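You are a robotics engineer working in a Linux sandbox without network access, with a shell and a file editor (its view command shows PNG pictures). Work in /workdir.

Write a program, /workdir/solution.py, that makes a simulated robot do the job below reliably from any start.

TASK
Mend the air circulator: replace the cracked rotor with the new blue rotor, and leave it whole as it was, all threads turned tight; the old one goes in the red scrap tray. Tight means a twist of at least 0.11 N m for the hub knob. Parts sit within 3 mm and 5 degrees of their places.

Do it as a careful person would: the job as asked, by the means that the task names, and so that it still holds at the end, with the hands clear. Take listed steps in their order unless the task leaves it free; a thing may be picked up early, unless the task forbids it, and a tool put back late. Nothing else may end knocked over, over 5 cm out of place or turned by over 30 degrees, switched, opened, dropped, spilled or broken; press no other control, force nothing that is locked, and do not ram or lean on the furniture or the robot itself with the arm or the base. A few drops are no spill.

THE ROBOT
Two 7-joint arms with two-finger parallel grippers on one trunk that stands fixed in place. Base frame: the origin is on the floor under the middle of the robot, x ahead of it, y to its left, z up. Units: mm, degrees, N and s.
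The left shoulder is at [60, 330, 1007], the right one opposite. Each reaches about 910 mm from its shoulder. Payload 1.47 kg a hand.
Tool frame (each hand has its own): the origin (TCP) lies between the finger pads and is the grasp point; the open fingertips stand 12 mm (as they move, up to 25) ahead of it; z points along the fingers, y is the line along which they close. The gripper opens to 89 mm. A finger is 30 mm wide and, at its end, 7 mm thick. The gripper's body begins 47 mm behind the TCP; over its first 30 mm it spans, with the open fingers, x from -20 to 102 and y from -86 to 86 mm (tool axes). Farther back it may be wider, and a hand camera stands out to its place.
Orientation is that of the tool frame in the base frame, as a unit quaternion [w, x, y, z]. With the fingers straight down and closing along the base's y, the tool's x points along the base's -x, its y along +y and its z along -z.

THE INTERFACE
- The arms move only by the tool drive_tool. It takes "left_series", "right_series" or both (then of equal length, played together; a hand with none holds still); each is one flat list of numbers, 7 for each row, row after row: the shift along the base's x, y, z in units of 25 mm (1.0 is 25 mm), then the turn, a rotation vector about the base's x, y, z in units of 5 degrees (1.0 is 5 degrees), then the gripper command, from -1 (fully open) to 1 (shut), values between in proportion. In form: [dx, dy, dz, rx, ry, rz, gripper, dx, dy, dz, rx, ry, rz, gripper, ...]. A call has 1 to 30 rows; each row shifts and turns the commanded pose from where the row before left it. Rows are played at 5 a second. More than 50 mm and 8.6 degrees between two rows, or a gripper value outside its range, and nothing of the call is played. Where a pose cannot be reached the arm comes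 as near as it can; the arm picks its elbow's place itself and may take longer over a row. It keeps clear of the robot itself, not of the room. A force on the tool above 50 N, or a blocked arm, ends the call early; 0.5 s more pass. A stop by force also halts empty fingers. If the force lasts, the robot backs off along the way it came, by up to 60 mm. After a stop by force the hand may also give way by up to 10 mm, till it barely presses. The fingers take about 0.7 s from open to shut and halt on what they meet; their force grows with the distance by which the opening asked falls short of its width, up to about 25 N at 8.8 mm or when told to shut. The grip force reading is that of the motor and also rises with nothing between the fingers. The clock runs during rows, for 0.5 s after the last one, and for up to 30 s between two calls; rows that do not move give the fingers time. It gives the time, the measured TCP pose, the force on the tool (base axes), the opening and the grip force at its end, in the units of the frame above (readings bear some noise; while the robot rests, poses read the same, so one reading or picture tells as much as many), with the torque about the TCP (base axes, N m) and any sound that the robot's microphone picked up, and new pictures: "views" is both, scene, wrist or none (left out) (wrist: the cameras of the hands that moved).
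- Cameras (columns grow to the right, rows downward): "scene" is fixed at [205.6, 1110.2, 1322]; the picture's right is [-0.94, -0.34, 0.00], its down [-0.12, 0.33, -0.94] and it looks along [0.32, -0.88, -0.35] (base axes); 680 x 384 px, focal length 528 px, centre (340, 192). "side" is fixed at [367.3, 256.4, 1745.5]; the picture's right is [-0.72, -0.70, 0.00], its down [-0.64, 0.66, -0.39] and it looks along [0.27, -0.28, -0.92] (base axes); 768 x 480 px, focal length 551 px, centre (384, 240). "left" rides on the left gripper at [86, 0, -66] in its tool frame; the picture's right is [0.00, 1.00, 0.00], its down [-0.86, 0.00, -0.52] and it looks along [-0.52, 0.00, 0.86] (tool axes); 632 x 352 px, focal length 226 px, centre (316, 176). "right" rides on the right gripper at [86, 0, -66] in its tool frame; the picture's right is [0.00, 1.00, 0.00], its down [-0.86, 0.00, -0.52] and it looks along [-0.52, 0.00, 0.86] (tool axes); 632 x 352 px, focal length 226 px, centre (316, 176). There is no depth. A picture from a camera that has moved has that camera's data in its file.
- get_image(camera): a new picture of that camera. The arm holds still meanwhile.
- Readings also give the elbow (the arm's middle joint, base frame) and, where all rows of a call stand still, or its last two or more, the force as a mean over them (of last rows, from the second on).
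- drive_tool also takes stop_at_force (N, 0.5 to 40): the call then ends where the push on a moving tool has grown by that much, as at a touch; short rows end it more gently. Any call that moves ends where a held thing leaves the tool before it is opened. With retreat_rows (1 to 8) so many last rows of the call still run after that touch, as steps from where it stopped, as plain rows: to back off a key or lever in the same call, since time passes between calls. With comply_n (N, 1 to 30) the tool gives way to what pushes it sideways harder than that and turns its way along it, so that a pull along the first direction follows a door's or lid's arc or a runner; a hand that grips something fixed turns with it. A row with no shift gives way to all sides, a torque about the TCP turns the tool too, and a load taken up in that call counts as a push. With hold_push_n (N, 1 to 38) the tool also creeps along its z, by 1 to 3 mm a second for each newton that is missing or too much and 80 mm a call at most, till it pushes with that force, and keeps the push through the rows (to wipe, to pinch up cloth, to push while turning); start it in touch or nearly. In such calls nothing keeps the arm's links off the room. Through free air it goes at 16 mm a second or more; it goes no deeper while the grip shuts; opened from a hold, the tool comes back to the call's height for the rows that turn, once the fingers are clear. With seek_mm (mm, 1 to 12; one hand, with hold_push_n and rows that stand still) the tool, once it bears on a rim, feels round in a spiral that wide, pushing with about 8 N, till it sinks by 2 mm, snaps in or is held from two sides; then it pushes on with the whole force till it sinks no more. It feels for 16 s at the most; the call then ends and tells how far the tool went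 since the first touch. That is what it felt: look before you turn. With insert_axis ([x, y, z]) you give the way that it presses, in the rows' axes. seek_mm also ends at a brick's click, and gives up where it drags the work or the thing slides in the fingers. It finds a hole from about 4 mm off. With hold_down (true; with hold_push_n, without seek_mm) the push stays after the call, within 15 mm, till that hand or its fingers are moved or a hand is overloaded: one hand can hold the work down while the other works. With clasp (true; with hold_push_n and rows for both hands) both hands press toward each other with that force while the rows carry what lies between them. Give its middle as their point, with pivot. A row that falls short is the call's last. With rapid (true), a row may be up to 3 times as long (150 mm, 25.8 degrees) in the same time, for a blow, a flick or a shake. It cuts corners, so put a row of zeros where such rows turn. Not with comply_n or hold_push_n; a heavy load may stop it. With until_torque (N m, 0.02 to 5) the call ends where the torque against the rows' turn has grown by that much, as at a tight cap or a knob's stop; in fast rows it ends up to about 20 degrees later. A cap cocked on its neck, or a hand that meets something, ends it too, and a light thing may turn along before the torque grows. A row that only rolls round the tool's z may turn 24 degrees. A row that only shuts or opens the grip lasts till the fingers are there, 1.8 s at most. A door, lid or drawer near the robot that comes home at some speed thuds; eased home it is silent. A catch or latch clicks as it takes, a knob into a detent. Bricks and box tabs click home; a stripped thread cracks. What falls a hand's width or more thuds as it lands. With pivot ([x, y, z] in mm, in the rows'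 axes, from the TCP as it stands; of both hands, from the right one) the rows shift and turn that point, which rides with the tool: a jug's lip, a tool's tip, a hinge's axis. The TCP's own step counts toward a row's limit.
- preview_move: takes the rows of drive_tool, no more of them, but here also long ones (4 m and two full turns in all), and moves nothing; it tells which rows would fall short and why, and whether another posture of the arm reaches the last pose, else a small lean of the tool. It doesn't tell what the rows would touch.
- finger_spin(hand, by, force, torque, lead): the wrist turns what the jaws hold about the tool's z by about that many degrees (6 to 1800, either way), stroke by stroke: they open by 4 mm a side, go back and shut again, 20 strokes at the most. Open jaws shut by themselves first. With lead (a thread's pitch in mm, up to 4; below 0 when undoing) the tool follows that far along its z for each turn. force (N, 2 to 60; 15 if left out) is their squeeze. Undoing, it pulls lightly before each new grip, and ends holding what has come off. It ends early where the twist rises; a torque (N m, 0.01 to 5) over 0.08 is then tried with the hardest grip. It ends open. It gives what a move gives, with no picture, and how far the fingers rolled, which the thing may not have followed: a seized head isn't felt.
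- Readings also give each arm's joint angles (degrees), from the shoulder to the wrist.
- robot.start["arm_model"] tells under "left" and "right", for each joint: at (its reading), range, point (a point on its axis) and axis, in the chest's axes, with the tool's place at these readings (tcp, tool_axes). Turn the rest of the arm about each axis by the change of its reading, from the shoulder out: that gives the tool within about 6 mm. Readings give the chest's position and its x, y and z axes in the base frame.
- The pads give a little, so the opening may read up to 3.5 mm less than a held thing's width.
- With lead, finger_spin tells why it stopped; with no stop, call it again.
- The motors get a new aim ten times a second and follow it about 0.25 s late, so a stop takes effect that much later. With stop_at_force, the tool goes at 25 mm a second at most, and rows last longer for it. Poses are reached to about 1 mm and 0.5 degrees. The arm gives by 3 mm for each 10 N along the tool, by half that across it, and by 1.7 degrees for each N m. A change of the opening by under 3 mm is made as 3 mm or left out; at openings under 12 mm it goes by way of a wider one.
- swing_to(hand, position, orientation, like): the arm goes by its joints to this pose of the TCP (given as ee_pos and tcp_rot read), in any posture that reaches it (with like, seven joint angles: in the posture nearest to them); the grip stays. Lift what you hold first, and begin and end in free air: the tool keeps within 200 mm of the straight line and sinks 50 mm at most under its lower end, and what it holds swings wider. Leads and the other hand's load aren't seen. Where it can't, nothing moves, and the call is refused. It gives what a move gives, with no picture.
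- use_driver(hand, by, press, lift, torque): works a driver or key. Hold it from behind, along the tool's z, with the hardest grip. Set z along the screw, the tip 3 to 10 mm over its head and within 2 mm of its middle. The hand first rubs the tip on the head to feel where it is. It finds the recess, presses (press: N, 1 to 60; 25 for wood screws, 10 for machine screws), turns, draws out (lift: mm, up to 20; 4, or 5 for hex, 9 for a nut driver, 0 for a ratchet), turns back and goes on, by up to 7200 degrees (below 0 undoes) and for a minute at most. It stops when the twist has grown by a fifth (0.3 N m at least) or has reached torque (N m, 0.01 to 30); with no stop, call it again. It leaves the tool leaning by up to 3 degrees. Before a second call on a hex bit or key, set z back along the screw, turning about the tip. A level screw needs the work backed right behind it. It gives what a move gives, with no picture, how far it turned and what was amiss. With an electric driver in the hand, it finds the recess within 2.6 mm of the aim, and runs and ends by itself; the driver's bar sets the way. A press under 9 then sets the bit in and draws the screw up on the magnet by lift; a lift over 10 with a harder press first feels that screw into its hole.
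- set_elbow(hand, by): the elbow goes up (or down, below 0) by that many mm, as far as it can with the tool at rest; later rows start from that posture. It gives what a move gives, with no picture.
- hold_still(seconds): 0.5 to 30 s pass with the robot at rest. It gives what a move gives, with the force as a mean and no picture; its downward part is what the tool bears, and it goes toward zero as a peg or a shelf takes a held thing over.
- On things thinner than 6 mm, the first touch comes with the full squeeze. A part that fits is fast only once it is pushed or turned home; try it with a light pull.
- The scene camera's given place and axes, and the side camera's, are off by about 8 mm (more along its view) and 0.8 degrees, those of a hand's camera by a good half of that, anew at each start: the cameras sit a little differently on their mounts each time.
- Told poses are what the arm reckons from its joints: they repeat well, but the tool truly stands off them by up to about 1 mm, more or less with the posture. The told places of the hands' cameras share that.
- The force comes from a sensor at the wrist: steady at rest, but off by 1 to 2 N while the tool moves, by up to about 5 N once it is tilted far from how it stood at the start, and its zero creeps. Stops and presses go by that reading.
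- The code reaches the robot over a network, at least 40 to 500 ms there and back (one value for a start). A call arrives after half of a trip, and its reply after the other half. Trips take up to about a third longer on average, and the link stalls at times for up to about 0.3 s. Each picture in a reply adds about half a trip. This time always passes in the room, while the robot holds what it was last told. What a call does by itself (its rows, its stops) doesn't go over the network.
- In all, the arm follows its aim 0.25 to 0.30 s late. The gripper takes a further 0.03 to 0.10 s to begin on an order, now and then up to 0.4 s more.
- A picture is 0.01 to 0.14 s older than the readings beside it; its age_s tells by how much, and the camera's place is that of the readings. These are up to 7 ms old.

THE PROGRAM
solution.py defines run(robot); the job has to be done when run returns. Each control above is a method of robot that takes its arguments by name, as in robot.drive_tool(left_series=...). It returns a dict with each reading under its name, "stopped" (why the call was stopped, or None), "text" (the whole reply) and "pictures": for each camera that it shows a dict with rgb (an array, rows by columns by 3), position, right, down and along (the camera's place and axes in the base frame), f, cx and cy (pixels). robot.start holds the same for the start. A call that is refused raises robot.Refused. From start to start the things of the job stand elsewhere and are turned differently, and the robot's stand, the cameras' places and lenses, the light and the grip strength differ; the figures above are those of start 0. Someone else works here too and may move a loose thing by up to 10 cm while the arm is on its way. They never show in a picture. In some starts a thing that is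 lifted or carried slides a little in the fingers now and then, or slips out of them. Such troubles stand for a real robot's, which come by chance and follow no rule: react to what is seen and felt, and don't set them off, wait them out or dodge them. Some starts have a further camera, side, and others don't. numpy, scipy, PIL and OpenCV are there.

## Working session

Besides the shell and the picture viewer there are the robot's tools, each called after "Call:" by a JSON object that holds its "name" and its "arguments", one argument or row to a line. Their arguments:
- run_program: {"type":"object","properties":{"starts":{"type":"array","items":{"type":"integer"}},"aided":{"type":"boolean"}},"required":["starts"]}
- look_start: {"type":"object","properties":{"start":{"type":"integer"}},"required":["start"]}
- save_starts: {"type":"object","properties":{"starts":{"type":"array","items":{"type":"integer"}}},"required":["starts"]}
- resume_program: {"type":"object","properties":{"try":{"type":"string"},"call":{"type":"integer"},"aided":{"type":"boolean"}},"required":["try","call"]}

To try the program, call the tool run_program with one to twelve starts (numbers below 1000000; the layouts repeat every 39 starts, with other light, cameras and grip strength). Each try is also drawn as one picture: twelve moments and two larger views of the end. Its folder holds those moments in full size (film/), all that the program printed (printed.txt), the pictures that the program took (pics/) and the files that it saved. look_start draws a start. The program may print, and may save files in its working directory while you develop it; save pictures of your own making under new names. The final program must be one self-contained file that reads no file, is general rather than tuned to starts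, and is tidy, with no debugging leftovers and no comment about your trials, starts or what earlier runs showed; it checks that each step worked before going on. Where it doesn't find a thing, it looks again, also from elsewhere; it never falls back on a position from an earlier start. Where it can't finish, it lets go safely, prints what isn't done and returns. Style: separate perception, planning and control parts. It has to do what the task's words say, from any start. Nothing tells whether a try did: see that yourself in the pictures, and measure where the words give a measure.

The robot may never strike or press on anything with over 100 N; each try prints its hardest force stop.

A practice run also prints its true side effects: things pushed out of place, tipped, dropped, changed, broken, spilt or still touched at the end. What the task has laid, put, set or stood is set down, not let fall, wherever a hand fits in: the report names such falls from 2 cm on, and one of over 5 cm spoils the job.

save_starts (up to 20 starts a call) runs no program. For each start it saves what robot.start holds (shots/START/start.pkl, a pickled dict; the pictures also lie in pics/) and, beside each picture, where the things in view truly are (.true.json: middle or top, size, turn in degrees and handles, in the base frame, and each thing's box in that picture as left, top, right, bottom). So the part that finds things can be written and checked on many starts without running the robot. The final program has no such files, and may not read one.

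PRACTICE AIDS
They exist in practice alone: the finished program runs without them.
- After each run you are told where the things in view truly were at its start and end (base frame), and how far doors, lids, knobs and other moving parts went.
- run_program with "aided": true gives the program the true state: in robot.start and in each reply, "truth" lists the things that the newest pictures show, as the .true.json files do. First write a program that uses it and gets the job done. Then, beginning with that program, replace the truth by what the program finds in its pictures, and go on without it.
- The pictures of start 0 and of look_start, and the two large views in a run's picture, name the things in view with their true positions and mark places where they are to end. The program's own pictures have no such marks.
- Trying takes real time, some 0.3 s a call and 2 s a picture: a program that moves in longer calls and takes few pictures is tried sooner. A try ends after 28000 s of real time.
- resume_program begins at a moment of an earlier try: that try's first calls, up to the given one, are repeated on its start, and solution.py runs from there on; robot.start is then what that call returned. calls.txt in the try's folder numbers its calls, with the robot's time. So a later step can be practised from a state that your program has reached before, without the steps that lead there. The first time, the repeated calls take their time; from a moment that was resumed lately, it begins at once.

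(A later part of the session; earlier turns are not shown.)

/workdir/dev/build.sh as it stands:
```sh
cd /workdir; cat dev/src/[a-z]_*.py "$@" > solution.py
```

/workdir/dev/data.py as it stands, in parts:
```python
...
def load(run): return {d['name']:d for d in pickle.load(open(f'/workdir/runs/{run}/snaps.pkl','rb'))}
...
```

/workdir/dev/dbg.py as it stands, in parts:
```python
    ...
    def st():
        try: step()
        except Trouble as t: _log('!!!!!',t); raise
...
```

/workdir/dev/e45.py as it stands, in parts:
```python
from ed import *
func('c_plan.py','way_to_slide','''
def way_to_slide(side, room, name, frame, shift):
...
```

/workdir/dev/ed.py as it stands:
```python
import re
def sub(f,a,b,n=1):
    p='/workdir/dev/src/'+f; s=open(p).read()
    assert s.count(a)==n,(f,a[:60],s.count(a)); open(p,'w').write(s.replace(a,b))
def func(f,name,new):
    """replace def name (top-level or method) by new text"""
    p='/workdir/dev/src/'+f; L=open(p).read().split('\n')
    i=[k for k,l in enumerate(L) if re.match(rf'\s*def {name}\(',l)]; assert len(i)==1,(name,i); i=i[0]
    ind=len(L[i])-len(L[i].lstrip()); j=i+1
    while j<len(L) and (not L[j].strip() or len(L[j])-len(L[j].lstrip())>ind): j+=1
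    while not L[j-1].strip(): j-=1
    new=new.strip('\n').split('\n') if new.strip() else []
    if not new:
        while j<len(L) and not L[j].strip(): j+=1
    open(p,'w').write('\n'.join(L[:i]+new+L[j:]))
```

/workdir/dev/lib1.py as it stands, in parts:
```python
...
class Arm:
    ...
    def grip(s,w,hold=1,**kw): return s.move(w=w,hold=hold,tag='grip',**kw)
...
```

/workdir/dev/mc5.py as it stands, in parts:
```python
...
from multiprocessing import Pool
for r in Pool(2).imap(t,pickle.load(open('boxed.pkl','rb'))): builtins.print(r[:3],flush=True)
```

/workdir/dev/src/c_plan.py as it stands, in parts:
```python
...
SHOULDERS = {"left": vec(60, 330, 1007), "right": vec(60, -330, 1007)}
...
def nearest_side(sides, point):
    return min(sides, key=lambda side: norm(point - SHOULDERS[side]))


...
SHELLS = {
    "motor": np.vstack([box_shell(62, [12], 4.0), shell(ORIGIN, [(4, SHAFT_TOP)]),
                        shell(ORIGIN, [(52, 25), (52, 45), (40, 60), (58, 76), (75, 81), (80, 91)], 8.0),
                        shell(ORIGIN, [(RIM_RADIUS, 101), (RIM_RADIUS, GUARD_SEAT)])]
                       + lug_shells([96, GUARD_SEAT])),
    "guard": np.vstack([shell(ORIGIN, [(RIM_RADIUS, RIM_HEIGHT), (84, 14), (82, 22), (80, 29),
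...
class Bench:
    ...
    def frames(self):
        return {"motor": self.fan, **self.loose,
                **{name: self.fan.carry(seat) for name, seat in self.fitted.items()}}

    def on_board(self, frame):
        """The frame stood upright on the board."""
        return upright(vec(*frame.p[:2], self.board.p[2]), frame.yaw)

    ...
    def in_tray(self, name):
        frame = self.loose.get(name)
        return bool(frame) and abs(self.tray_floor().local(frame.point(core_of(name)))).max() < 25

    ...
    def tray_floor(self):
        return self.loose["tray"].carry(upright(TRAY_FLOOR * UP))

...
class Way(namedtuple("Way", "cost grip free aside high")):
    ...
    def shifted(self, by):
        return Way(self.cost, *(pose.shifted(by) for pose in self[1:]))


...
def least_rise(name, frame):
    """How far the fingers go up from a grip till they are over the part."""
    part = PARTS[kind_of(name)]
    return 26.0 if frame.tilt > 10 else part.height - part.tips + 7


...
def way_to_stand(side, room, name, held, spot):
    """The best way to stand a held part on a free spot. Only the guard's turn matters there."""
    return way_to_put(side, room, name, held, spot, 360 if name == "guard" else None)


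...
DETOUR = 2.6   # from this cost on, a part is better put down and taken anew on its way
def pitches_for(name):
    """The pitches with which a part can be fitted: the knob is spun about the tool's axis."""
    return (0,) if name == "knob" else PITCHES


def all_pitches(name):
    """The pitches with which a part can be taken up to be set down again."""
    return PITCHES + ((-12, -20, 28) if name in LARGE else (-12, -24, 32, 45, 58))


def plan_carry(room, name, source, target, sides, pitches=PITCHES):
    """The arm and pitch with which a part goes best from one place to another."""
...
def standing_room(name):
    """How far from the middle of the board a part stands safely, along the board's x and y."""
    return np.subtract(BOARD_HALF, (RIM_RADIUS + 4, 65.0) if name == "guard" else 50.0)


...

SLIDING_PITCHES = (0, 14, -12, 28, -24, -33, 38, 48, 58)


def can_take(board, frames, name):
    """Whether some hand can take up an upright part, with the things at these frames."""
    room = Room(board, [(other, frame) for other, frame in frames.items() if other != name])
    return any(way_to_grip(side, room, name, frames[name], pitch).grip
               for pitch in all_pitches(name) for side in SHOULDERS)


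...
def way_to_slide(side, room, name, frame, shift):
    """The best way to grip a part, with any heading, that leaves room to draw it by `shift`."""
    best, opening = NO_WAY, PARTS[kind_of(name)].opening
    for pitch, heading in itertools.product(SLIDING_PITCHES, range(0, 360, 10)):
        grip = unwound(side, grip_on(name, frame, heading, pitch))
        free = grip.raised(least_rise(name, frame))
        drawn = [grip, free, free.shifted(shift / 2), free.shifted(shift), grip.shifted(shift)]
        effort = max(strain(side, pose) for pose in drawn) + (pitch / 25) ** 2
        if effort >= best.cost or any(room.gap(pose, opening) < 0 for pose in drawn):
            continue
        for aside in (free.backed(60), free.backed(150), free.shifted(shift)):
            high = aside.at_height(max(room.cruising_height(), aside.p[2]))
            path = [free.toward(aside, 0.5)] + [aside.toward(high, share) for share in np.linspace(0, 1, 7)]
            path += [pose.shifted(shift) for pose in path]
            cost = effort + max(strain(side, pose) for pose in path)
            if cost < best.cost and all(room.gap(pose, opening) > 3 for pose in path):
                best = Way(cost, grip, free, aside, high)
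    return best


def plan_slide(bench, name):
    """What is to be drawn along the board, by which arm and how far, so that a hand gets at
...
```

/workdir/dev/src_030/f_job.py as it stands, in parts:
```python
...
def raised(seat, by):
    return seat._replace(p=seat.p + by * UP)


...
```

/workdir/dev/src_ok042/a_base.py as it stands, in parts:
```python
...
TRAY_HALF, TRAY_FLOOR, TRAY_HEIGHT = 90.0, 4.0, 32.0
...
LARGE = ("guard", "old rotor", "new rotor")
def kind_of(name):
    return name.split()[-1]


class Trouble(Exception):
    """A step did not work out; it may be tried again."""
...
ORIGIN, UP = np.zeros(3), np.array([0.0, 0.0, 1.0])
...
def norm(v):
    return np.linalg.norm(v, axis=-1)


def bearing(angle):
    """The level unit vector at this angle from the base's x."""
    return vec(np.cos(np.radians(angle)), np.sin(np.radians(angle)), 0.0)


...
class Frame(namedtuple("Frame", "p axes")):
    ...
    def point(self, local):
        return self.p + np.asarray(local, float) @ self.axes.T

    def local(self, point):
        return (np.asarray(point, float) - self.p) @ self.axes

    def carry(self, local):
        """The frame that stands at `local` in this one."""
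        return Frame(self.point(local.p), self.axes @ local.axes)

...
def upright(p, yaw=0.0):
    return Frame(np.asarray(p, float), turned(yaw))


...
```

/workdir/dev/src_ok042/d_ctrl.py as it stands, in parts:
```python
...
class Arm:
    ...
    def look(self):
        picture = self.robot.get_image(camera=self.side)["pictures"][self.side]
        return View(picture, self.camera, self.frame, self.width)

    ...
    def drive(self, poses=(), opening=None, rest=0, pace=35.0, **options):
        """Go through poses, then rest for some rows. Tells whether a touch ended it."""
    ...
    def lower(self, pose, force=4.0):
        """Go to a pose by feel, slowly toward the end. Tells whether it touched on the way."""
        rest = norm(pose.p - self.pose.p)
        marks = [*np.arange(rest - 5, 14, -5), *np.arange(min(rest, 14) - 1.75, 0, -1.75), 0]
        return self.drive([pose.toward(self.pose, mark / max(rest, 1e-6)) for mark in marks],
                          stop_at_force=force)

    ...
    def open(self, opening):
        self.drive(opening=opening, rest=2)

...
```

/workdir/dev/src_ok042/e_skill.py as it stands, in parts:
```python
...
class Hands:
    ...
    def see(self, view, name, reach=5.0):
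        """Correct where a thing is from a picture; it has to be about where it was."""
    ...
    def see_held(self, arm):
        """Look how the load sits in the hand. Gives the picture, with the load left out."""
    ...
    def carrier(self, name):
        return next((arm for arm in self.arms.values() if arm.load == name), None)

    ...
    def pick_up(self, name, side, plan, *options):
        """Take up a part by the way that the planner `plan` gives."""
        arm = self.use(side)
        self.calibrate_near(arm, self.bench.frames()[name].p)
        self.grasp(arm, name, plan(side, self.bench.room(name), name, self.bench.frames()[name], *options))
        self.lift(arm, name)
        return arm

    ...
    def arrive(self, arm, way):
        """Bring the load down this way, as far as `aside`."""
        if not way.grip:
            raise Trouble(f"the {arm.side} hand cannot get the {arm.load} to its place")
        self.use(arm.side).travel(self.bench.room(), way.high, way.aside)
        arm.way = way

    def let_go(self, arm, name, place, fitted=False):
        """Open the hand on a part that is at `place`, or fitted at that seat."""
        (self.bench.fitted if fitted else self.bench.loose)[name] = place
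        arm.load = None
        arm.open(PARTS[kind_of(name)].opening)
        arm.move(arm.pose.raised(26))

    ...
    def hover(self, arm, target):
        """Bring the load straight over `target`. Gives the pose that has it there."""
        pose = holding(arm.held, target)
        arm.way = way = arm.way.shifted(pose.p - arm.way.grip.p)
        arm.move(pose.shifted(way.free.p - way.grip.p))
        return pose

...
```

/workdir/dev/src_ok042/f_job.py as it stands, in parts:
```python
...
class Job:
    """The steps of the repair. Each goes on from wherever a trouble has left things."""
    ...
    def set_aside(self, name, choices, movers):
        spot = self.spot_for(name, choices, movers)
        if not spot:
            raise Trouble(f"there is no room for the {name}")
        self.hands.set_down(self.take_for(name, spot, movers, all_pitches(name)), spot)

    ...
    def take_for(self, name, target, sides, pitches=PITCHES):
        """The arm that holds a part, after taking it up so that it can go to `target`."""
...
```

```bash
cd /workdir/dev && export OMP_NUM_THREADS=1 OPENBLAS_NUM_THREADS=1 && cat > e46.py <<'EOF'
from ed import *
func('e_skill.py','set_down','''
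    def set_down(self, arm, spot):
        """Stand the load on the board or in the tray."""
        bench = self.bench
        way = way_to_stand(arm.side, bench.room(), arm.load, arm.held, spot)
        self.arrive(arm, way)
        yaw = way.grip.frame.carry(arm.held).yaw
        view = self.see_held(arm)
        if spot.p[2] > bench.board.p[2] + TRAY_FLOOR / 2:
            self.see(view, "tray", 12)
            spot = bench.tray_floor()
        self.land(arm, upright(spot.p, yaw))

    def land(self, arm, spot):
        """Lower the load by feel onto a spot close by, let go, and look how it stands."""
        bench, name = self.bench, arm.load
        pose = self.hover(arm, spot)
        if not arm.lower(pose.raised(-8), 3.0) or arm.pose.p[2] > pose.p[2] + 8:
            bench.astray |= {"knob", *LARGE} & set(bench.loose)
            raise Trouble(f"the {name} does not come to stand")
        self.let_go(arm, name, spot)
        self.see(arm.look(), name)

    def slide(self, name, side, shift):
        """Draw a part along just over the board, by `shift` or till it meets something."""
        arm = self.pick_up(name, side, way_to_slide, shift)
        arm.drive([arm.pose.shifted(shift)], pace=5.0, stop_at_force=6)
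        self.land(arm, self.bench.on_board(arm.frame.carry(arm.held)))
''')
func('f_job.py','fetch','''
    def make_room(self, name):
        """If a part is boxed in, draw it or a neighbour away."""
        bench = self.bench
        if can_take(bench.board, bench.frames(), name):
            return
        slide = plan_slide(bench, name)
        if not slide:
            bench.astray.add(name)
            raise Trouble(f"no hand can get at the {name} where it stands")
        self.hands.slide(*slide)

    def fetch(self, name, target, sides):
        """Like take_for; a part that these arms cannot get is handed over on the board."""
        pitches = pitches_for(name)
        if not self.hands.carrier(name):
            self.make_room(name)
            room, frame = self.bench.room(name), self.bench.frames()[name]
            if plan_carry(room, name, frame, target, sides, pitches).cost > DETOUR:
                self.set_aside(name, [[nearest_side(sides, target.p)]], SHOULDERS)
        return self.take_for(name, target, sides, pitches)
''')
EOF
python e46.py && cat > mc6.py <<'EOF'
from mc import *
from multiprocessing import Pool
J=[j for j in pickle.load(open('boxed.pkl','rb')) if (j[0][0],j[1]) not in [(4,1),(7,8),(13,6),(19,2),(22,1),(33,3),(36,2)] and (j[0][0],j[1],j[0][2])!=(17,3,'knob')]
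for r in Pool(2).imap(trial,J): builtins.print(r[0],r[1],r[2],r[4],r[5][r[5].index(')]')+2:],flush=True)
EOF
timeout 570 python mc6.py; cat dbg.py; cat inj.py | head -60
```

```text
True 0 5 guard  gua:r0/0.0 gua:r0/0.1 >F0.1 3s
True 0 7 guard  gua:r0/0.0 gua:r0/0.0 >F0.1 2s
True 1 0 guard  gua:r0/0.0 gua:r0/0.9 >F0.0 2s
True 1 3 guard  gua:r0/0.0 gua:r0/0.6 >F0.0 3s
True 2 5 knob  old:l58/6.3 kno:l-12/0.7 >[-91,96]0.1 kno:r0/0.1 >F0.0 46s
True 2 4 old rotor  old:l-33/2.6 old:l20/0.9 >[69,336]0.1 4s
True 2 6 old rotor  old:l28/2.3 old:l20/1.0 >[69,336]0.1 4s
True 4 4 knob  gua:r0/0.0 kno:r58/0.8 >[,91,-227]0.1 kno:r0/0.2 >F0.0 130s
True 4 8 knob  gua:r0/0.0 kno:r58/1.0 >[,91,-227]0.1 kno:r0/0.2 >F0.0 100s
True 4 9 knob  gua:r0/0.0 kno:r58/1.1 >[,68,-227]0.2 kno:r0/0.0 >F0.0 115s
True 5 0 knob  kno:l-24/1.7 kno:r0/0.0 >F0.0 4s
True 10 1 guard  gua:r0/0.2 gua:r8/0.6 >F0.1 3s
True 10 2 guard  gua:r0/0.1 gua:r8/0.7 >F0.1 4s
True 10 3 guard  gua:r0/0.2 gua:r8/0.4 >F0.1 4s
True 10 5 guard  gua:r0/0.0 gua:r14/1.2 >F0.1 4s
True 10 6 guard  gua:r0/0.0 gua:r8/1.2 >F0.1 4s
True 17 3 guard  gua:r0/0.1 gua:r0/0.4 >F0.2 2s
True 31 7 knob  kno:l-24/1.9 kno:r0/1.3 >F0.1 4s
True 31 2 old rotor  old:l38/3.3 old:l20/0.5 >[69,336]0.1 5s
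True 35 1 guard  gua:r0/0.0 gua:r0/0.3 >F0.2 3s
True 35 2 guard  gua:r0/0.0 gua:r0/0.3 >F0.2 3s
True 37 4 guard  gua:r0/0.0 gua:r0/0.0 >F0.1 3s
True 38 9 guard  gua:r0/0.0 gua:r8/0.1 >F0.1 3s


# ---- development logging
import pickle as _pk, sys as _sys, traceback as _tb
_LOG=open('log.txt','w',buffering=1); _SN=[]; _TR={}; _ST={'t':0,'job':None}
def _log(*a): print(f"{_ST['t']:6.1f}",*a,file=_LOG)
def _r(v,n=1): return np.round(np.array(v,float),n).tolist()
def _caller(k=2,n=3):
    f=_sys._getframe(k); o=[]
    while f and len(o)<n:
        if not f.f_code.co_name.startswith(('_','<')): o.append(f.f_code.co_name)
        f=f.f_back
    return '<'.join(o)
def _look(self):
    r=self.robot.get_image(camera=self.side); p=r['pictures'][self.side]; v=View(p,self.camera,self.frame,self.width); v.index=len(_SN)
    d=dict(p); d.update(name=f'{len(_SN)} {_caller()}',tool=tuple(self.frame),width=self.width,truth=r.get('truth',[]),side=self.side,mount=self.camera.mount.copy(),cast=self.camera.cast.copy(),fits=[],t=_ST['t'],load=self.load); _SN.append(d); v.rec=d
    _log('LOOK',d['name']); return v
Arm.look=_look
_NAMES={'guard':('wire guard',None),'motor':('circulator motor',None),'peg':('guard peg',2.5),'knob':('hub knob',11),'new rotor':('new blue rotor',15),'old rotor':('cracked rotor',15)}
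_fit=fit
def fit(view,pieces,guess,*a,**k):
    f=_fit(view,pieces,guess,*a,**k)
    key=next((n for n,p in PIECES.items() if pieces[0] is p[0]),'new rotor' if pieces[0].inside=='shaded blue' else 'fan'); c=_caller(2,2)
    view.rec['fits'].append((key,[tuple(p) for p in pieces],tuple(f.frame),tuple(guess),f.share,f.count,c))
    if 'find_' in c and f.share<.3 or key=='socket' and 'find_' in c: return f
    e=''
    tn,h=_NAMES.get(key,(None,None)); fr=f.frame
    if key in('fan','motor'): tn='circulator motor'; mid=fr.point((14,0,65))
    elif key=='guard': mid=fr.point((14,0,28))
    elif tn: mid=fr.point((0,0,h))
    ts=[t for t in view.rec['truth'] if t['name']==tn]
    if ts:
        t=min(ts,key=lambda t:norm(t['centre']-mid)); per={'peg':0,'knob':0,'new rotor':90,'old rotor':90}.get(key,120)
        e=f"err {_r(mid-t['centre'])}"+(f" yaw {wrap(fr.yaw-t['yaw']-90,0,per):.1f}" if per else '')+f" tilt {fr.tilt:.1f}/{t['tilt']}"
    _log('   fit',key,c,f'{f.share:.2f}/{f.count}','moved',_r(f.frame.p-guess.p),round(norm(rotation_vector(f.frame.axes@guess.axes.T)),1),e); return f
_call=Arm.call
def _call2(self,name,**k):
    s=_call(self,name,**k); r=self.reply; _ST['t']=r['time']
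    extra=[x[:110] for x in r['text'].split('\n') if not x.startswith(('left_','right_','time','chest','left joints','right joints'))]
    o={n:v for n,v in k.items() if not n.endswith('series') and n not in('hand','like','orientation','position','insert_axis')}
    po=Pose.nearest(self.frame)
    _log(self.side[0],_caller(2,4),o or '',_r(po.p),_r(po[1:],0),'F',_r(self.reading('contact_force'),0),'w',self.width,[x.replace("the force on the tool changed by as much as was asked","TOUCH").split('; the comm')[0] for x in extra] or '')
    return s
Arm.call=_call2
_att=Job.attempt
def _attempt(self,title,step):
    _log('=====',title); _ST['job']=self
    def st():
        try: step()
        except Trouble as t: _log('!!!!!',t); raise
    return _att(self,title,st)
Job.attempt=_attempt
_cal=calibrate
def calibrate(camera,*a):
    fr,sh=_cal(camera,*a); _log('CAL',_r(camera.mount,2),[_r(f.p) for f in fr],_r(sh,2)); return fr,sh
_run=run
def run(robot):
    try: _run(robot)
    except Exception: print(_tb.format_exc()[-900:])
    finally: _pk.dump(_SN,open('snaps.pkl','wb'))
_ff=find_fallen
def find_fallen(views,name,near,vacant):
    fs=_ff(views,name,near,vacant); key=kind_of(name) if name in PEGS else name; tn,h=_NAMES[key]
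    ts={tuple(t['centre']):t for v in views for t in v.rec['truth'] if t['name']==tn}
    b=_ST['job'].bench if _ST['job'] else None
    views[0].rec['fallen']=dict(name=name,near=near,n=len(views),frames={k:tuple(f) for k,f in b.frames().items()} if b else {})
    for f in sorted(fs,key=weight)[::-1][:2]: _log('   fallen',name,f'{f.share:.2f}/{f.count}','at',_r(f.frame.point((14,0,28) if key=='guard' else (0,0,h))),'tilt',round(f.frame.tilt))
    _log('   truth',[(t['centre'],t['tilt']) for t in ts.values()])
    if fs:
        f=max(fs,key=weight)
        for v in views: v.rec['fits'].append((key+' fallen',[tuple(p) for p in pieces_of(name)],tuple(f.frame),tuple(f.frame),f.share,f.count,'fallen'))
    return fs
_fb=Hands.feel_board
def _fb2(self,arm):
    z=self.bench.board.p[2]; _fb(self,arm); _log('FELT',round(z,2),'->',round(self.bench.board.p[2],2))
Hands.feel_board=_fb2


# ---- fault injection: let things fall on purpose
_I={'rng':None,'left':None,'done':set()}
_lift=Hands.lift
def _lift2(self,arm,name):
    if _I['rng'] is None: _I['rng']=np.random.default_rng(int(norm(np.array(arm.robot.start['right_ee_pos'])+arm.robot.start['left_ee_pos'])*1000)%100000+_SEED)
    r=_I['rng']; k=kind_of(name) if name in PEGS else name
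    _I['left']=None
    if k not in _I['done'] and r.random()<_P.get(k,0): _I['left']=int(r.integers(3,22)); _I['kind']=k
    return _lift(self,arm,name)
Hands.lift=_lift2
_call3=Arm.call
def _call4(self,name,**k):
    key=f'{self.side}_series'
    if self.opening>0: _I['left']=None
    if name=='drive_tool' and _I['left'] is not None and 'hold_push_n' not in k:
        rows=np.array(k[key]).reshape(-1,7)
        if len(rows)<=_I['left']: _I['left']-=len(rows)
        else:
            n=_I['left']; _I['left']=None; _I['done'].add(_I['kind']); rows=rows[:min(n+4,len(rows))].copy(); rows[n:,6]=1-2*(self.width+9)/OPEN
            _log('INJECT',_I['kind'],n)
            _call3(self,name,**{key:rows.ravel().tolist()}); _call3(self,name,**{key:[0,0,0,0,0,0,rows[-1,6]]*3}); _call3(self,name,**{key:[0,0,0,0,0,0,1]*4})
            return 'the held thing left the tool'
    return _call3(self,name,**k)
Arm.call=_call4
_SEED=0; _P={'guard':.7,'old rotor':.6,'new rotor':.4}
```

```bash
cd /workdir/dev && export OMP_NUM_THREADS=1 OPENBLAS_NUM_THREADS=1 && cat > e47.py <<'EOF'
from ed import *
sub('c_plan.py','''SLIDING_PITCHES = (0, 14, -12, 28, -24, -33, 38, 48, 58)


''','')
sub('c_plan.py','itertools.product(SLIDING_PITCHES, range','itertools.product(all_pitches(name) + (-33, 38), range')
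EOF
python e47.py && cat > box.py <<'EOF'


# ---- fault injection: the robot itself boxes a part in before it is fetched
_B={'done':set()}
def _box_plan(bench,name):
    frames=bench.frames()
    for other in [name]+[o for o in ('old rotor','guard') if o!=name and o in bench.loose and not bench.in_tray(o) and name=='knob']:
        room,frame=bench.room(other),frames[other]
        aim=(bench.fan if other==name else frames[name]).p
        outline=frame.point(SHELLS[kind_of(other)]); beside=cKDTree(room.points[room.points[:,2]<outline[:,2].max()+least_rise(other,frame)+5,:2])
        cands=[]
        for far,angle in itertools.product(range(20,130,10),range(0,360,15)):
            path=np.linspace(ORIGIN,far*bearing(angle),far//4)
            gaps=beside.query((outline+path[:,None])[...,:2])[0].min(axis=1)
            if gaps.min()>5 and (abs(room.board.local(frame.p+path[-1]))[:2]<standing_room(other)+10).all(): cands.append(path[-1])
        cands.sort(key=lambda s:norm(frame.p+s-aim)); n=0
        for shift in cands[:40:2]:
            if not can_take(bench.board,{**frames,other:frame._replace(p=frame.p+shift)},name):
                costs={side:way_to_slide(side,room,other,frame,shift).cost for side in SHOULDERS}
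                if min(costs.values())<np.inf: return other,min(costs,key=costs.get),shift
_fetch=Job.fetch
def _fetch2(self,name,target,sides):
    if name not in _B['done'] and name!='new rotor' and not self.hands.carrier(name):
        _B['done'].add(name); p=_box_plan(self.bench,name); print('BOX',name,p and (p[0],p[1],p[2].round()))
        if p: self.hands.slide(*p)
    return _fetch(self,name,target,sides)
Job.fetch=_fetch2
_ps=plan_slide
def plan_slide(bench,name):
    p=_ps(bench,name); print('SLIDE',name,p and (p[0],p[1],p[2].round())); return p
EOF
cat > mc7.py <<'EOF'
from mock import *
import copy
exec(open('box.py').read().split('_fetch=')[0])
def t(st):
    s,title,n,b=st[:4]
    if n not in ('knob','guard','old rotor'): return
    p=_box_plan(b,n)
    return p and (s,n,p[0],p[1],p[2].round())
from multiprocessing import Pool
S=[st for st in pickle.load(open('states.pkl','rb')) if st[0] in (0,1,2,4,5,10,17,31,35,37,38,22)]
for r in Pool(2).imap(t,S):
    if r: builtins.print(r,flush=True)
EOF
timeout 570 python mc7.py
```

```text
(0, 'guard', 'guard', 'right', array([18., 68.,  0.]))
(1, 'knob', 'knob', 'left', array([ 50., -87.,   0.]))
(1, 'guard', 'guard', 'right', array([-25.,  43.,   0.]))
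(2, 'guard', 'guard', 'right', array([26., 97.,  0.]))
(2, 'old rotor', 'old rotor', 'left', array([ 18., -68.,   0.]))
(4, 'guard', 'guard', 'right', array([ 31., 116.,   0.]))
(5, 'old rotor', 'old rotor', 'left', array([ 45., -78.,   0.]))
(10, 'guard', 'guard', 'right', array([-28.,  28.,   0.]))
(17, 'knob', 'guard', 'right', array([-52., -30.,   0.]))
(17, 'guard', 'guard', 'right', array([26., 97.,  0.]))
(22, 'guard', 'guard', 'right', array([23., 87.,  0.]))
(31, 'guard', 'guard', 'right', array([ 0., 90.,  0.]))
(31, 'old rotor', 'old rotor', 'left', array([ 49., -49.,   0.]))
(35, 'guard', 'guard', 'right', array([-71.,  71.,   0.]))
(37, 'guard', 'guard', 'right', array([-18.,  68.,   0.]))
(38, 'guard', 'guard', 'right', array([-21.,  77.,   0.]))
```

```bash
cd /workdir && sh dev/build.sh dev/dbg.py dev/box.py && python -c "import ast;ast.parse(open('solution.py').read())"
```

```text
(no output)
```

Call:
{"name": "run_program", "arguments": {
  "starts": [274,275,278,244,251,265,269,273],
  "aided": true
}}

```text
start 274: the program ran to its end; ended at 976 s after 299 calls; force stops 0; side effects: none; picture: runs/044_start274/film.png
truly, at the start (base frame, mm): circulator motor middle [629.0, -258.0, 807.0], turned -53.0 degrees; new blue rotor middle [563.0, 79.0, 757.0], turned -91.0 degrees; wire guard middle [629.0, -258.0, 878.0], turned -53.0 degrees; hub knob middle [618.0, -266.0, 873.0], turned -53.0 degrees; guard peg middle [701.0, -203.0, 858.0], turned -53.0 degrees; guard peg middle [522.0, -226.0, 858.0], turned -53.0 degrees; guard peg middle [631.0, -369.0, 858.0], turned -53.0 degrees; cracked rotor middle [618.0, -266.0, 847.0], turned -53.0 degrees; scrap top [717.0, 241.0, 746.0], turned -91.0 degrees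; blue job board middle [643.0, -94.0, 743.0], turned -91.0 degrees
truly, at the end (base frame, mm): circulator motor middle [629.0, -257.0, 807.0], turned -53.0 degrees; new blue rotor middle [618.0, -266.0, 847.0], turned -142.0 degrees; wire guard middle [628.0, -257.0, 878.0], turned -53.0 degrees; hub knob middle [617.0, -266.0, 873.0], turned 150.0 degrees; guard peg middle [700.0, -203.0, 858.0], turned -54.0 degrees; guard peg middle [522.0, -225.0, 859.0], turned -53.0 degrees; guard peg middle [630.0, -369.0, 858.0], turned -53.0 degrees; cracked rotor middle [718.0, 240.0, 761.0], turned 22.0 degrees; scrap top [717.0, 241.0, 746.0], turned -91.0 degrees
BOX knob None
BOX guard ('guard', 'right', array([-25.,  43.,   0.]))
SLIDE guard ('guard', 'right', array([-31., -26.,   0.]))
BOX old rotor None
The circulator is mended.

start 275: the program ran to its end; ended at 1087 s after 363 calls; force stops 0; side effects: none; picture: runs/044_start275/film.png
truly, at the start (base frame, mm): circulator motor middle [661.0, -137.0, 807.0], turned -47.0 degrees; new blue rotor middle [618.0, 112.0, 757.0], turned -90.0 degrees; wire guard middle [661.0, -137.0, 878.0], turned -47.0 degrees; hub knob middle [651.0, -147.0, 873.0], turned -47.0 degrees; guard peg middle [727.0, -76.0, 858.0], turned -47.0 degrees; guard peg middle [552.0, -116.0, 858.0], turned -47.0 degrees; guard peg middle [674.0, -248.0, 858.0], turned -47.0 degrees; cracked rotor middle [651.0, -147.0, 847.0], turned -47.0 degrees; scrap top [770.0, 275.0, 746.0], turned -90.0 degrees
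truly, at the end (base frame, mm): circulator motor middle [662.0, -137.0, 807.0], turned -47.0 degrees; new blue rotor middle [652.0, -147.0, 847.0], turned -46.0 degrees; wire guard middle [662.0, -137.0, 878.0], turned -47.0 degrees; hub knob middle [652.0, -147.0, 873.0], turned -46.0 degrees; guard peg middle [728.0, -76.0, 858.0], turned -48.0 degrees; guard peg middle [552.0, -117.0, 858.0], turned -47.0 degrees; guard peg middle [676.0, -248.0, 858.0], turned -47.0 degrees; cracked rotor middle [769.0, 274.0, 761.0], turned 14.0 degrees; scrap top [770.0, 275.0, 746.0], turned -90.0 degrees
fit the new rotor: the right hand lost what it held
BOX knob None
BOX guard ('guard', 'right', array([ 28., 106.,   0.]))
SLIDE guard ('guard', 'right', array([-50., -87.,   0.]))
BOX old rotor ('old rotor', 'left', array([ -0., -60.,   0.]))
SLIDE old rotor ('old rotor', 'left', array([50., 87.,  0.]))
The circulator is mended.

start 278: the program ran to its end; ended at 1018 s after 285 calls; force stops 0; side effects: none; picture: runs/044_start278/film.png
truly, at the start (base frame, mm): circulator motor middle [663.0, -185.0, 807.0], turned -112.0 degrees; new blue rotor middle [565.0, 100.0, 757.0], turned 78.0 degrees; wire guard middle [663.0, -185.0, 878.0], turned -112.0 degrees; hub knob middle [650.0, -180.0, 873.0], turned -112.0 degrees; guard peg middle [746.0, -219.0, 858.0], turned -112.0 degrees; guard peg middle [636.0, -77.0, 858.0], turned -112.0 degrees; guard peg middle [568.0, -244.0, 858.0], turned -112.0 degrees; cracked rotor middle [650.0, -180.0, 847.0], turned -112.0 degrees; scrap top [753.0, 221.0, 746.0], turned -90.0 degrees
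truly, at the end (base frame, mm): circulator motor middle [662.0, -185.0, 807.0], turned -113.0 degrees; new blue rotor middle [650.0, -180.0, 847.0], turned 68.0 degrees; wire guard middle [662.0, -186.0, 878.0], turned -113.0 degrees; hub knob middle [650.0, -180.0, 873.0], turned -119.0 degrees; guard peg middle [745.0, -220.0, 858.0], turned -108.0 degrees; guard peg middle [637.0, -77.0, 858.0], turned -96.0 degrees; guard peg middle [567.0, -243.0, 858.0], turned -114.0 degrees; cracked rotor middle [752.0, 221.0, 761.0], turned -7.0 degrees; scrap top [753.0, 221.0, 746.0], turned -90.0 degrees
BOX knob ('knob', 'left', array([ 69., -40.,   0.]))
screw the knob tight: the left hand cannot get at the knob
BOX guard None
fit the guard: the guard is not where it was
BOX old rotor None
The circulator is mended.

start 244: the program ran to its end; ended at 926 s after 304 calls; force stops 0; side effects: none; picture: runs/044_start244/film.png
truly, at the start (base frame, mm): circulator motor middle [657.0, -258.0, 807.0], turned -84.0 degrees; new blue rotor middle [500.0, 169.0, 757.0], turned 28.0 degrees; wire guard middle [657.0, -258.0, 878.0], turned -84.0 degrees; hub knob middle [643.0, -260.0, 873.0], turned -84.0 degrees; guard peg middle [747.0, -249.0, 858.0], turned -84.0 degrees; guard peg middle [582.0, -175.0, 858.0], turned -84.0 degrees; guard peg middle [601.0, -355.0, 858.0], turned -84.0 degrees; cracked rotor middle [643.0, -260.0, 847.0], turned -84.0 degrees; scrap top [708.0, 255.0, 746.0], turned -89.0 degrees
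truly, at the end (base frame, mm): circulator motor middle [657.0, -257.0, 807.0], turned -84.0 degrees; new blue rotor middle [643.0, -259.0, 847.0], turned 7.0 degrees; wire guard middle [657.0, -258.0, 878.0], turned -84.0 degrees; hub knob middle [643.0, -259.0, 873.0], turned 89.0 degrees; guard peg middle [747.0, -247.0, 858.0], turned -73.0 degrees; guard peg middle [582.0, -175.0, 858.0], turned 109.0 degrees; guard peg middle [602.0, -355.0, 858.0], turned -84.0 degrees; cracked rotor middle [709.0, 255.0, 761.0], turned -23.0 degrees; scrap top [708.0, 255.0, 746.0], turned -89.0 degrees
BOX knob None
BOX guard ('guard', 'right', array([-28.,  28.,   0.]))
SLIDE guard ('guard', 'right', array([-66., -24.,   0.]))
BOX old rotor None
The circulator is mended.

start 251: the program ran to its end; ended at 959 s after 288 calls; force stops 0; side effects: none; picture: runs/044_start251/film.png
truly, at the start (base frame, mm): circulator motor middle [664.0, -140.0, 807.0], turned -139.0 degrees; new blue rotor middle [618.0, 112.0, 757.0], turned -90.0 degrees; wire guard middle [664.0, -140.0, 878.0], turned -139.0 degrees; hub knob middle [654.0, -130.0, 873.0], turned -139.0 degrees; guard peg middle [723.0, -208.0, 858.0], turned -139.0 degrees; guard peg middle [688.0, -31.0, 858.0], turned -139.0 degrees; guard peg middle [552.0, -150.0, 858.0], turned -139.0 degrees; cracked rotor middle [654.0, -130.0, 847.0], turned -139.0 degrees; scrap top [770.0, 275.0, 746.0], turned -90.0 degrees
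truly, at the end (base frame, mm): circulator motor middle [663.0, -143.0, 807.0], turned -139.0 degrees; new blue rotor middle [654.0, -132.0, 847.0], turned -139.0 degrees; wire guard middle [663.0, -143.0, 878.0], turned -139.0 degrees; hub knob middle [654.0, -132.0, 873.0], turned -112.0 degrees; guard peg middle [722.0, -211.0, 858.0], turned -141.0 degrees; guard peg middle [688.0, -34.0, 858.0], turned -139.0 degrees; guard peg middle [552.0, -152.0, 858.0], turned -137.0 degrees; cracked rotor middle [771.0, 275.0, 761.0], turned -138.0 degrees; scrap top [770.0, 275.0, 746.0], turned -90.0 degrees
BOX knob None
BOX guard ('guard', 'right', array([26., 97.,  0.]))
SLIDE guard ('guard', 'right', array([-50., -87.,   0.]))
The circulator is mended.

start 265: the program ran to its end; ended at 1137 s after 359 calls; force stops 0; side effects: none; picture: runs/044_start265/film.png
truly, at the start (base frame, mm): circulator motor middle [696.0, -140.0, 807.0], turned -66.0 degrees; new blue rotor middle [618.0, 112.0, 757.0], turned -90.0 degrees; wire guard middle [696.0, -140.0, 878.0], turned -66.0 degrees; hub knob middle [683.0, -146.0, 873.0], turned -66.0 degrees; guard peg middle [778.0, -104.0, 858.0], turned -66.0 degrees; guard peg middle [599.0, -84.0, 858.0], turned -66.0 degrees; guard peg middle [671.0, -249.0, 858.0], turned -66.0 degrees; cracked rotor middle [683.0, -146.0, 847.0], turned -66.0 degrees; scrap top [770.0, 275.0, 746.0], turned -90.0 degrees; blue job board middle [700.0, -60.0, 743.0], turned -90.0 degrees
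truly, at the end (base frame, mm): circulator motor middle [696.0, -140.0, 807.0], turned -67.0 degrees; new blue rotor middle [683.0, -146.0, 847.0], turned -156.0 degrees; wire guard middle [696.0, -140.0, 878.0], turned -67.0 degrees; hub knob middle [683.0, -146.0, 873.0], turned 5.0 degrees; guard peg middle [778.0, -105.0, 858.0], turned -68.0 degrees; guard peg middle [599.0, -84.0, 858.0], turned -73.0 degrees; guard peg middle [671.0, -249.0, 858.0], turned -68.0 degrees; cracked rotor middle [771.0, 275.0, 761.0], turned -51.0 degrees; scrap top [770.0, 275.0, 746.0], turned -90.0 degrees
BOX knob ('knob', 'left', array([ 68., -18.,   0.]))
BOX guard ('guard', 'right', array([-18.,  68.,   0.]))
SLIDE guard ('guard', 'right', array([-17., -98.,   0.]))
BOX old rotor ('old rotor', 'left', array([ 49., -49.,   0.]))
SLIDE old rotor ('old rotor', 'left', array([17., 98.,  0.]))
The circulator is mended.

start 269: the program ran to its end; ended at 1031 s after 300 calls; force stops 0; side effects: none; picture: runs/044_start269/film.png
truly, at the start (base frame, mm): circulator motor middle [668.0, -107.0, 807.0], turned -97.0 degrees; new blue rotor middle [502.0, 197.0, 757.0], turned 140.0 degrees; wire guard middle [668.0, -107.0, 878.0], turned -97.0 degrees; hub knob middle [654.0, -106.0, 873.0], turned -97.0 degrees; guard peg middle [757.0, -118.0, 858.0], turned -97.0 degrees; guard peg middle [613.0, -10.0, 858.0], turned -97.0 degrees; guard peg middle [592.0, -189.0, 858.0], turned -97.0 degrees; cracked rotor middle [654.0, -106.0, 847.0], turned -97.0 degrees; scrap top [706.0, 292.0, 746.0], turned -91.0 degrees
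truly, at the end (base frame, mm): circulator motor middle [668.0, -108.0, 807.0], turned -97.0 degrees; new blue rotor middle [654.0, -106.0, 847.0], turned 83.0 degrees; wire guard middle [668.0, -107.0, 878.0], turned -97.0 degrees; hub knob middle [654.0, -106.0, 873.0], turned 89.0 degrees; guard peg middle [757.0, -118.0, 858.0], turned -108.0 degrees; guard peg middle [613.0, -10.0, 858.0], turned -105.0 degrees; guard peg middle [591.0, -189.0, 858.0], turned -98.0 degrees; cracked rotor middle [705.0, 292.0, 761.0], turned -66.0 degrees; scrap top [706.0, 292.0, 746.0], turned -91.0 degrees
BOX knob None
BOX guard ('guard', 'right', array([-45.,  78.,   0.]))
SLIDE guard ('guard', 'right', array([-17., -98.,   0.]))
BOX old rotor None
The circulator is mended.

start 273: the program ran to its end; ended at 1032 s after 299 calls; force stops 0; side effects: none; picture: runs/044_start273/film.png
truly, at the start (base frame, mm): circulator motor middle [685.0, -179.0, 807.0], turned -93.0 degrees; new blue rotor middle [508.0, 117.0, 757.0], turned 53.0 degrees; wire guard middle [685.0, -179.0, 878.0], turned -93.0 degrees; hub knob middle [671.0, -178.0, 873.0], turned -93.0 degrees; guard peg middle [774.0, -184.0, 858.0], turned -93.0 degrees; guard peg middle [624.0, -85.0, 858.0], turned -93.0 degrees; guard peg middle [613.0, -265.0, 858.0], turned -93.0 degrees; cracked rotor middle [671.0, -178.0, 847.0], turned -93.0 degrees; scrap top [715.0, 263.0, 746.0], turned -91.0 degrees; blue job board middle [638.0, -70.0, 743.0], turned -91.0 degrees
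truly, at the end (base frame, mm): circulator motor middle [685.0, -179.0, 807.0], turned -94.0 degrees; new blue rotor middle [671.0, -178.0, 847.0], turned -3.0 degrees; wire guard middle [685.0, -179.0, 878.0], turned -94.0 degrees; guard peg middle [775.0, -184.0, 858.0], turned -95.0 degrees; guard peg middle [624.0, -85.0, 858.0], turned -93.0 degrees; guard peg middle [613.0, -265.0, 858.0], turned -94.0 degrees; cracked rotor middle [716.0, 263.0, 761.0], turned 27.0 degrees; scrap top [715.0, 263.0, 746.0], turned -91.0 degrees
BOX knob None
BOX guard ('guard', 'right', array([ 0., 70.,  0.]))
SLIDE guard ('guard', 'right', array([-17., -98.,   0.]))
BOX old rotor None
The circulator is mended.
```

```bash
cd /workdir/runs && grep -n "fit fan\|fit motor\|=====\|slide" 044_start251/log.txt | cut -c1-170 | tail -50
```

```text
1:   0.0 ===== find the things
9:   9.6    fit fan fit_any<find_fan 0.40/109 moved [0.5, 0.5, -0.2] 0.7 err [1.9, -2.8, -8.0] yaw 0.3 tilt 0.0/0
10:   9.6    fit fan fit_any<find_fan 0.43/118 moved [2.6, -0.6, -0.2] 0.8 err [2.0, -4.0, -8.0] yaw 0.2 tilt 0.0/0
35:  56.5 ===== take out the pegs
39:  69.9    fit fan see<grasp 0.43/71 moved [-0.8, -0.6, -0.3] 0.0 err [-1.4, -1.7, 0.1] yaw 0.1 tilt 0.0/0
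59: 105.6    fit fan see<grasp 0.58/112 moved [0.5, 1.0, -0.1] 0.1 err [-0.9, -0.7, 0.4] yaw 0.2 tilt 0.0/0
81: 145.1    fit fan see<grasp 0.46/104 moved [-0.1, -1.5, -0.0] 0.5 err [0.1, -0.2, 0.4] yaw 1.7 tilt 0.0/0
98: 167.3 ===== take off the guard
103: 175.8    fit fan see<grasp 0.65/246 moved [-0.1, -1.1, 0.1] 0.9 err [-0.1, -0.4, 0.6] yaw -0.2 tilt 0.0/0
119: 193.9 ===== unscrew the knob
124: 201.4    fit motor see<grasp 0.68/216 moved [-0.2, -0.2, 0.2] 0.3 err [-0.2, -0.5, 0.6] yaw 0.1 tilt 0.0/0
144: 421.7 ===== take off the old rotor
161: 459.8    fit motor see<grasp 0.72/161 moved [0.6, 0.5, -0.1] 0.2 err [0.5, 0.0, 0.4] yaw 0.3 tilt 0.0/0
179: 479.1 ===== fit the new rotor
195: 505.9    fit motor see<line_up 0.76/113 moved [-0.4, -0.6, 0.9] 0.7 err [-0.1, -0.7, 1.3] yaw -0.4 tilt 0.0/0
202: 517.3    fit motor see<put_on_shaft 0.67/213 moved [-0.4, -0.0, -0.1] 0.1 err [-0.5, -0.7, 0.4] yaw -0.5 tilt 0.0/0
204: 517.3 ===== screw the knob tight
218: 568.6    fit motor see<line_up 0.75/188 moved [0.3, -0.2, 0.5] 0.6 err [-0.1, -0.9, 0.9] yaw 0.2 tilt 0.0/0
228: 738.8 ===== fit the guard
232: 742.6    fit motor see<fit_guard 0.75/234 moved [-0.3, -0.1, 0.3] 0.0 err [-0.4, -0.9, 0.8] yaw 0.2 tilt 0.0/0
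234: 756.0 r drive<grasp<pick_up<slide {'stop_at_force': 8} [714.9, -365.5, 829.9] [-40.0, 8.0] F [0.0, 0.0, -0.0] w 61.9 
235: 756.0 LOOK 34 grasp<pick_up<slide
238: 759.2 r drive<grasp<pick_up<slide {'stop_at_force': 5} [715.1, -365.3, 812.0] [-40.0, 8.0] F [0.0, 0.0, -0.0] w 61.9 
240: 762.1 r drive<lift<pick_up<slide {'stop_at_force': 16} [715.2, -365.3, 830.1] [-40.0, 8.0] F [0.0, 0.0, -2.0] w 45.6 
241: 766.8 r drive<slide<fit_guard<st {'stop_at_force': 6} [741.4, -269.2, 829.9] [-40.0, 8.0] F [0.0, 0.0, -2.0] w 45.1 
243: 770.4 r drive<lower<land<slide {'stop_at_force': 3.0} [742.0, -270.0, 812.2] [-40.0, 8.0] F [-0.0, 0.0, -0.0] w 45.1 ['stopped in row 8 (right hand): TOUCH']
246: 772.9 LOOK 35 land<slide<fit_guard
250: 787.0 r drive<grasp<pick_up<slide {'stop_at_force': 8} [741.9, -273.1, 830.1] [60.0, 8.0] F [0.0, 0.0, -0.0] w 61.5 
251: 787.0 LOOK 36 grasp<pick_up<slide
254: 790.2 r drive<grasp<pick_up<slide {'stop_at_force': 5} [741.8, -272.0, 811.6] [60.0, 8.0] F [-0.0, 0.0, -0.0] w 61.5 
256: 793.1 r drive<lift<pick_up<slide {'stop_at_force': 16} [741.5, -272.2, 830.0] [60.0, 8.0] F [0.0, 0.0, -2.0] w 45.6 
257: 797.8 r drive<slide<make_room<fetch {'stop_at_force': 6} [691.8, -358.0, 829.8] [60.0, 8.0] F [-0.0, 0.0, -1.0] w 45.6 
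259: 801.1 r drive<lower<land<slide {'stop_at_force': 3.0} [692.0, -357.3, 812.1] [60.0, 8.0] F [-0.0, -0.0, -0.0] w 45.6 ['stopped in row 7 (right hand): TOUCH']
262: 803.7 LOOK 37 land<slide<make_room
284: 831.8    fit fan see<fit_guard 0.62/244 moved [0.6, 0.4, -0.1] 0.1 err [0.2, -0.5, 0.4] yaw 0.1 tilt 0.0/0
285: 831.8 ===== press the pegs home
299: 852.4    fit fan see<line_up 0.55/105 moved [-0.3, -0.1, 0.3] 0.3 err [-0.1, -0.6, 0.7] yaw 0.4 tilt 0.0/0
322: 892.8    fit fan see<line_up 0.64/106 moved [-0.3, 0.1, 0.2] 0.0 err [-0.4, -0.5, 0.6] yaw 0.3 tilt 0.0/0
348: 937.6    fit fan see<line_up 0.73/95 moved [0.1, -0.4, -0.1] 0.1 err [-0.3, -0.9, 0.4] yaw 0.4 tilt 0.0/0
358: 953.0 ===== put the old rotor in the scrap tray
```

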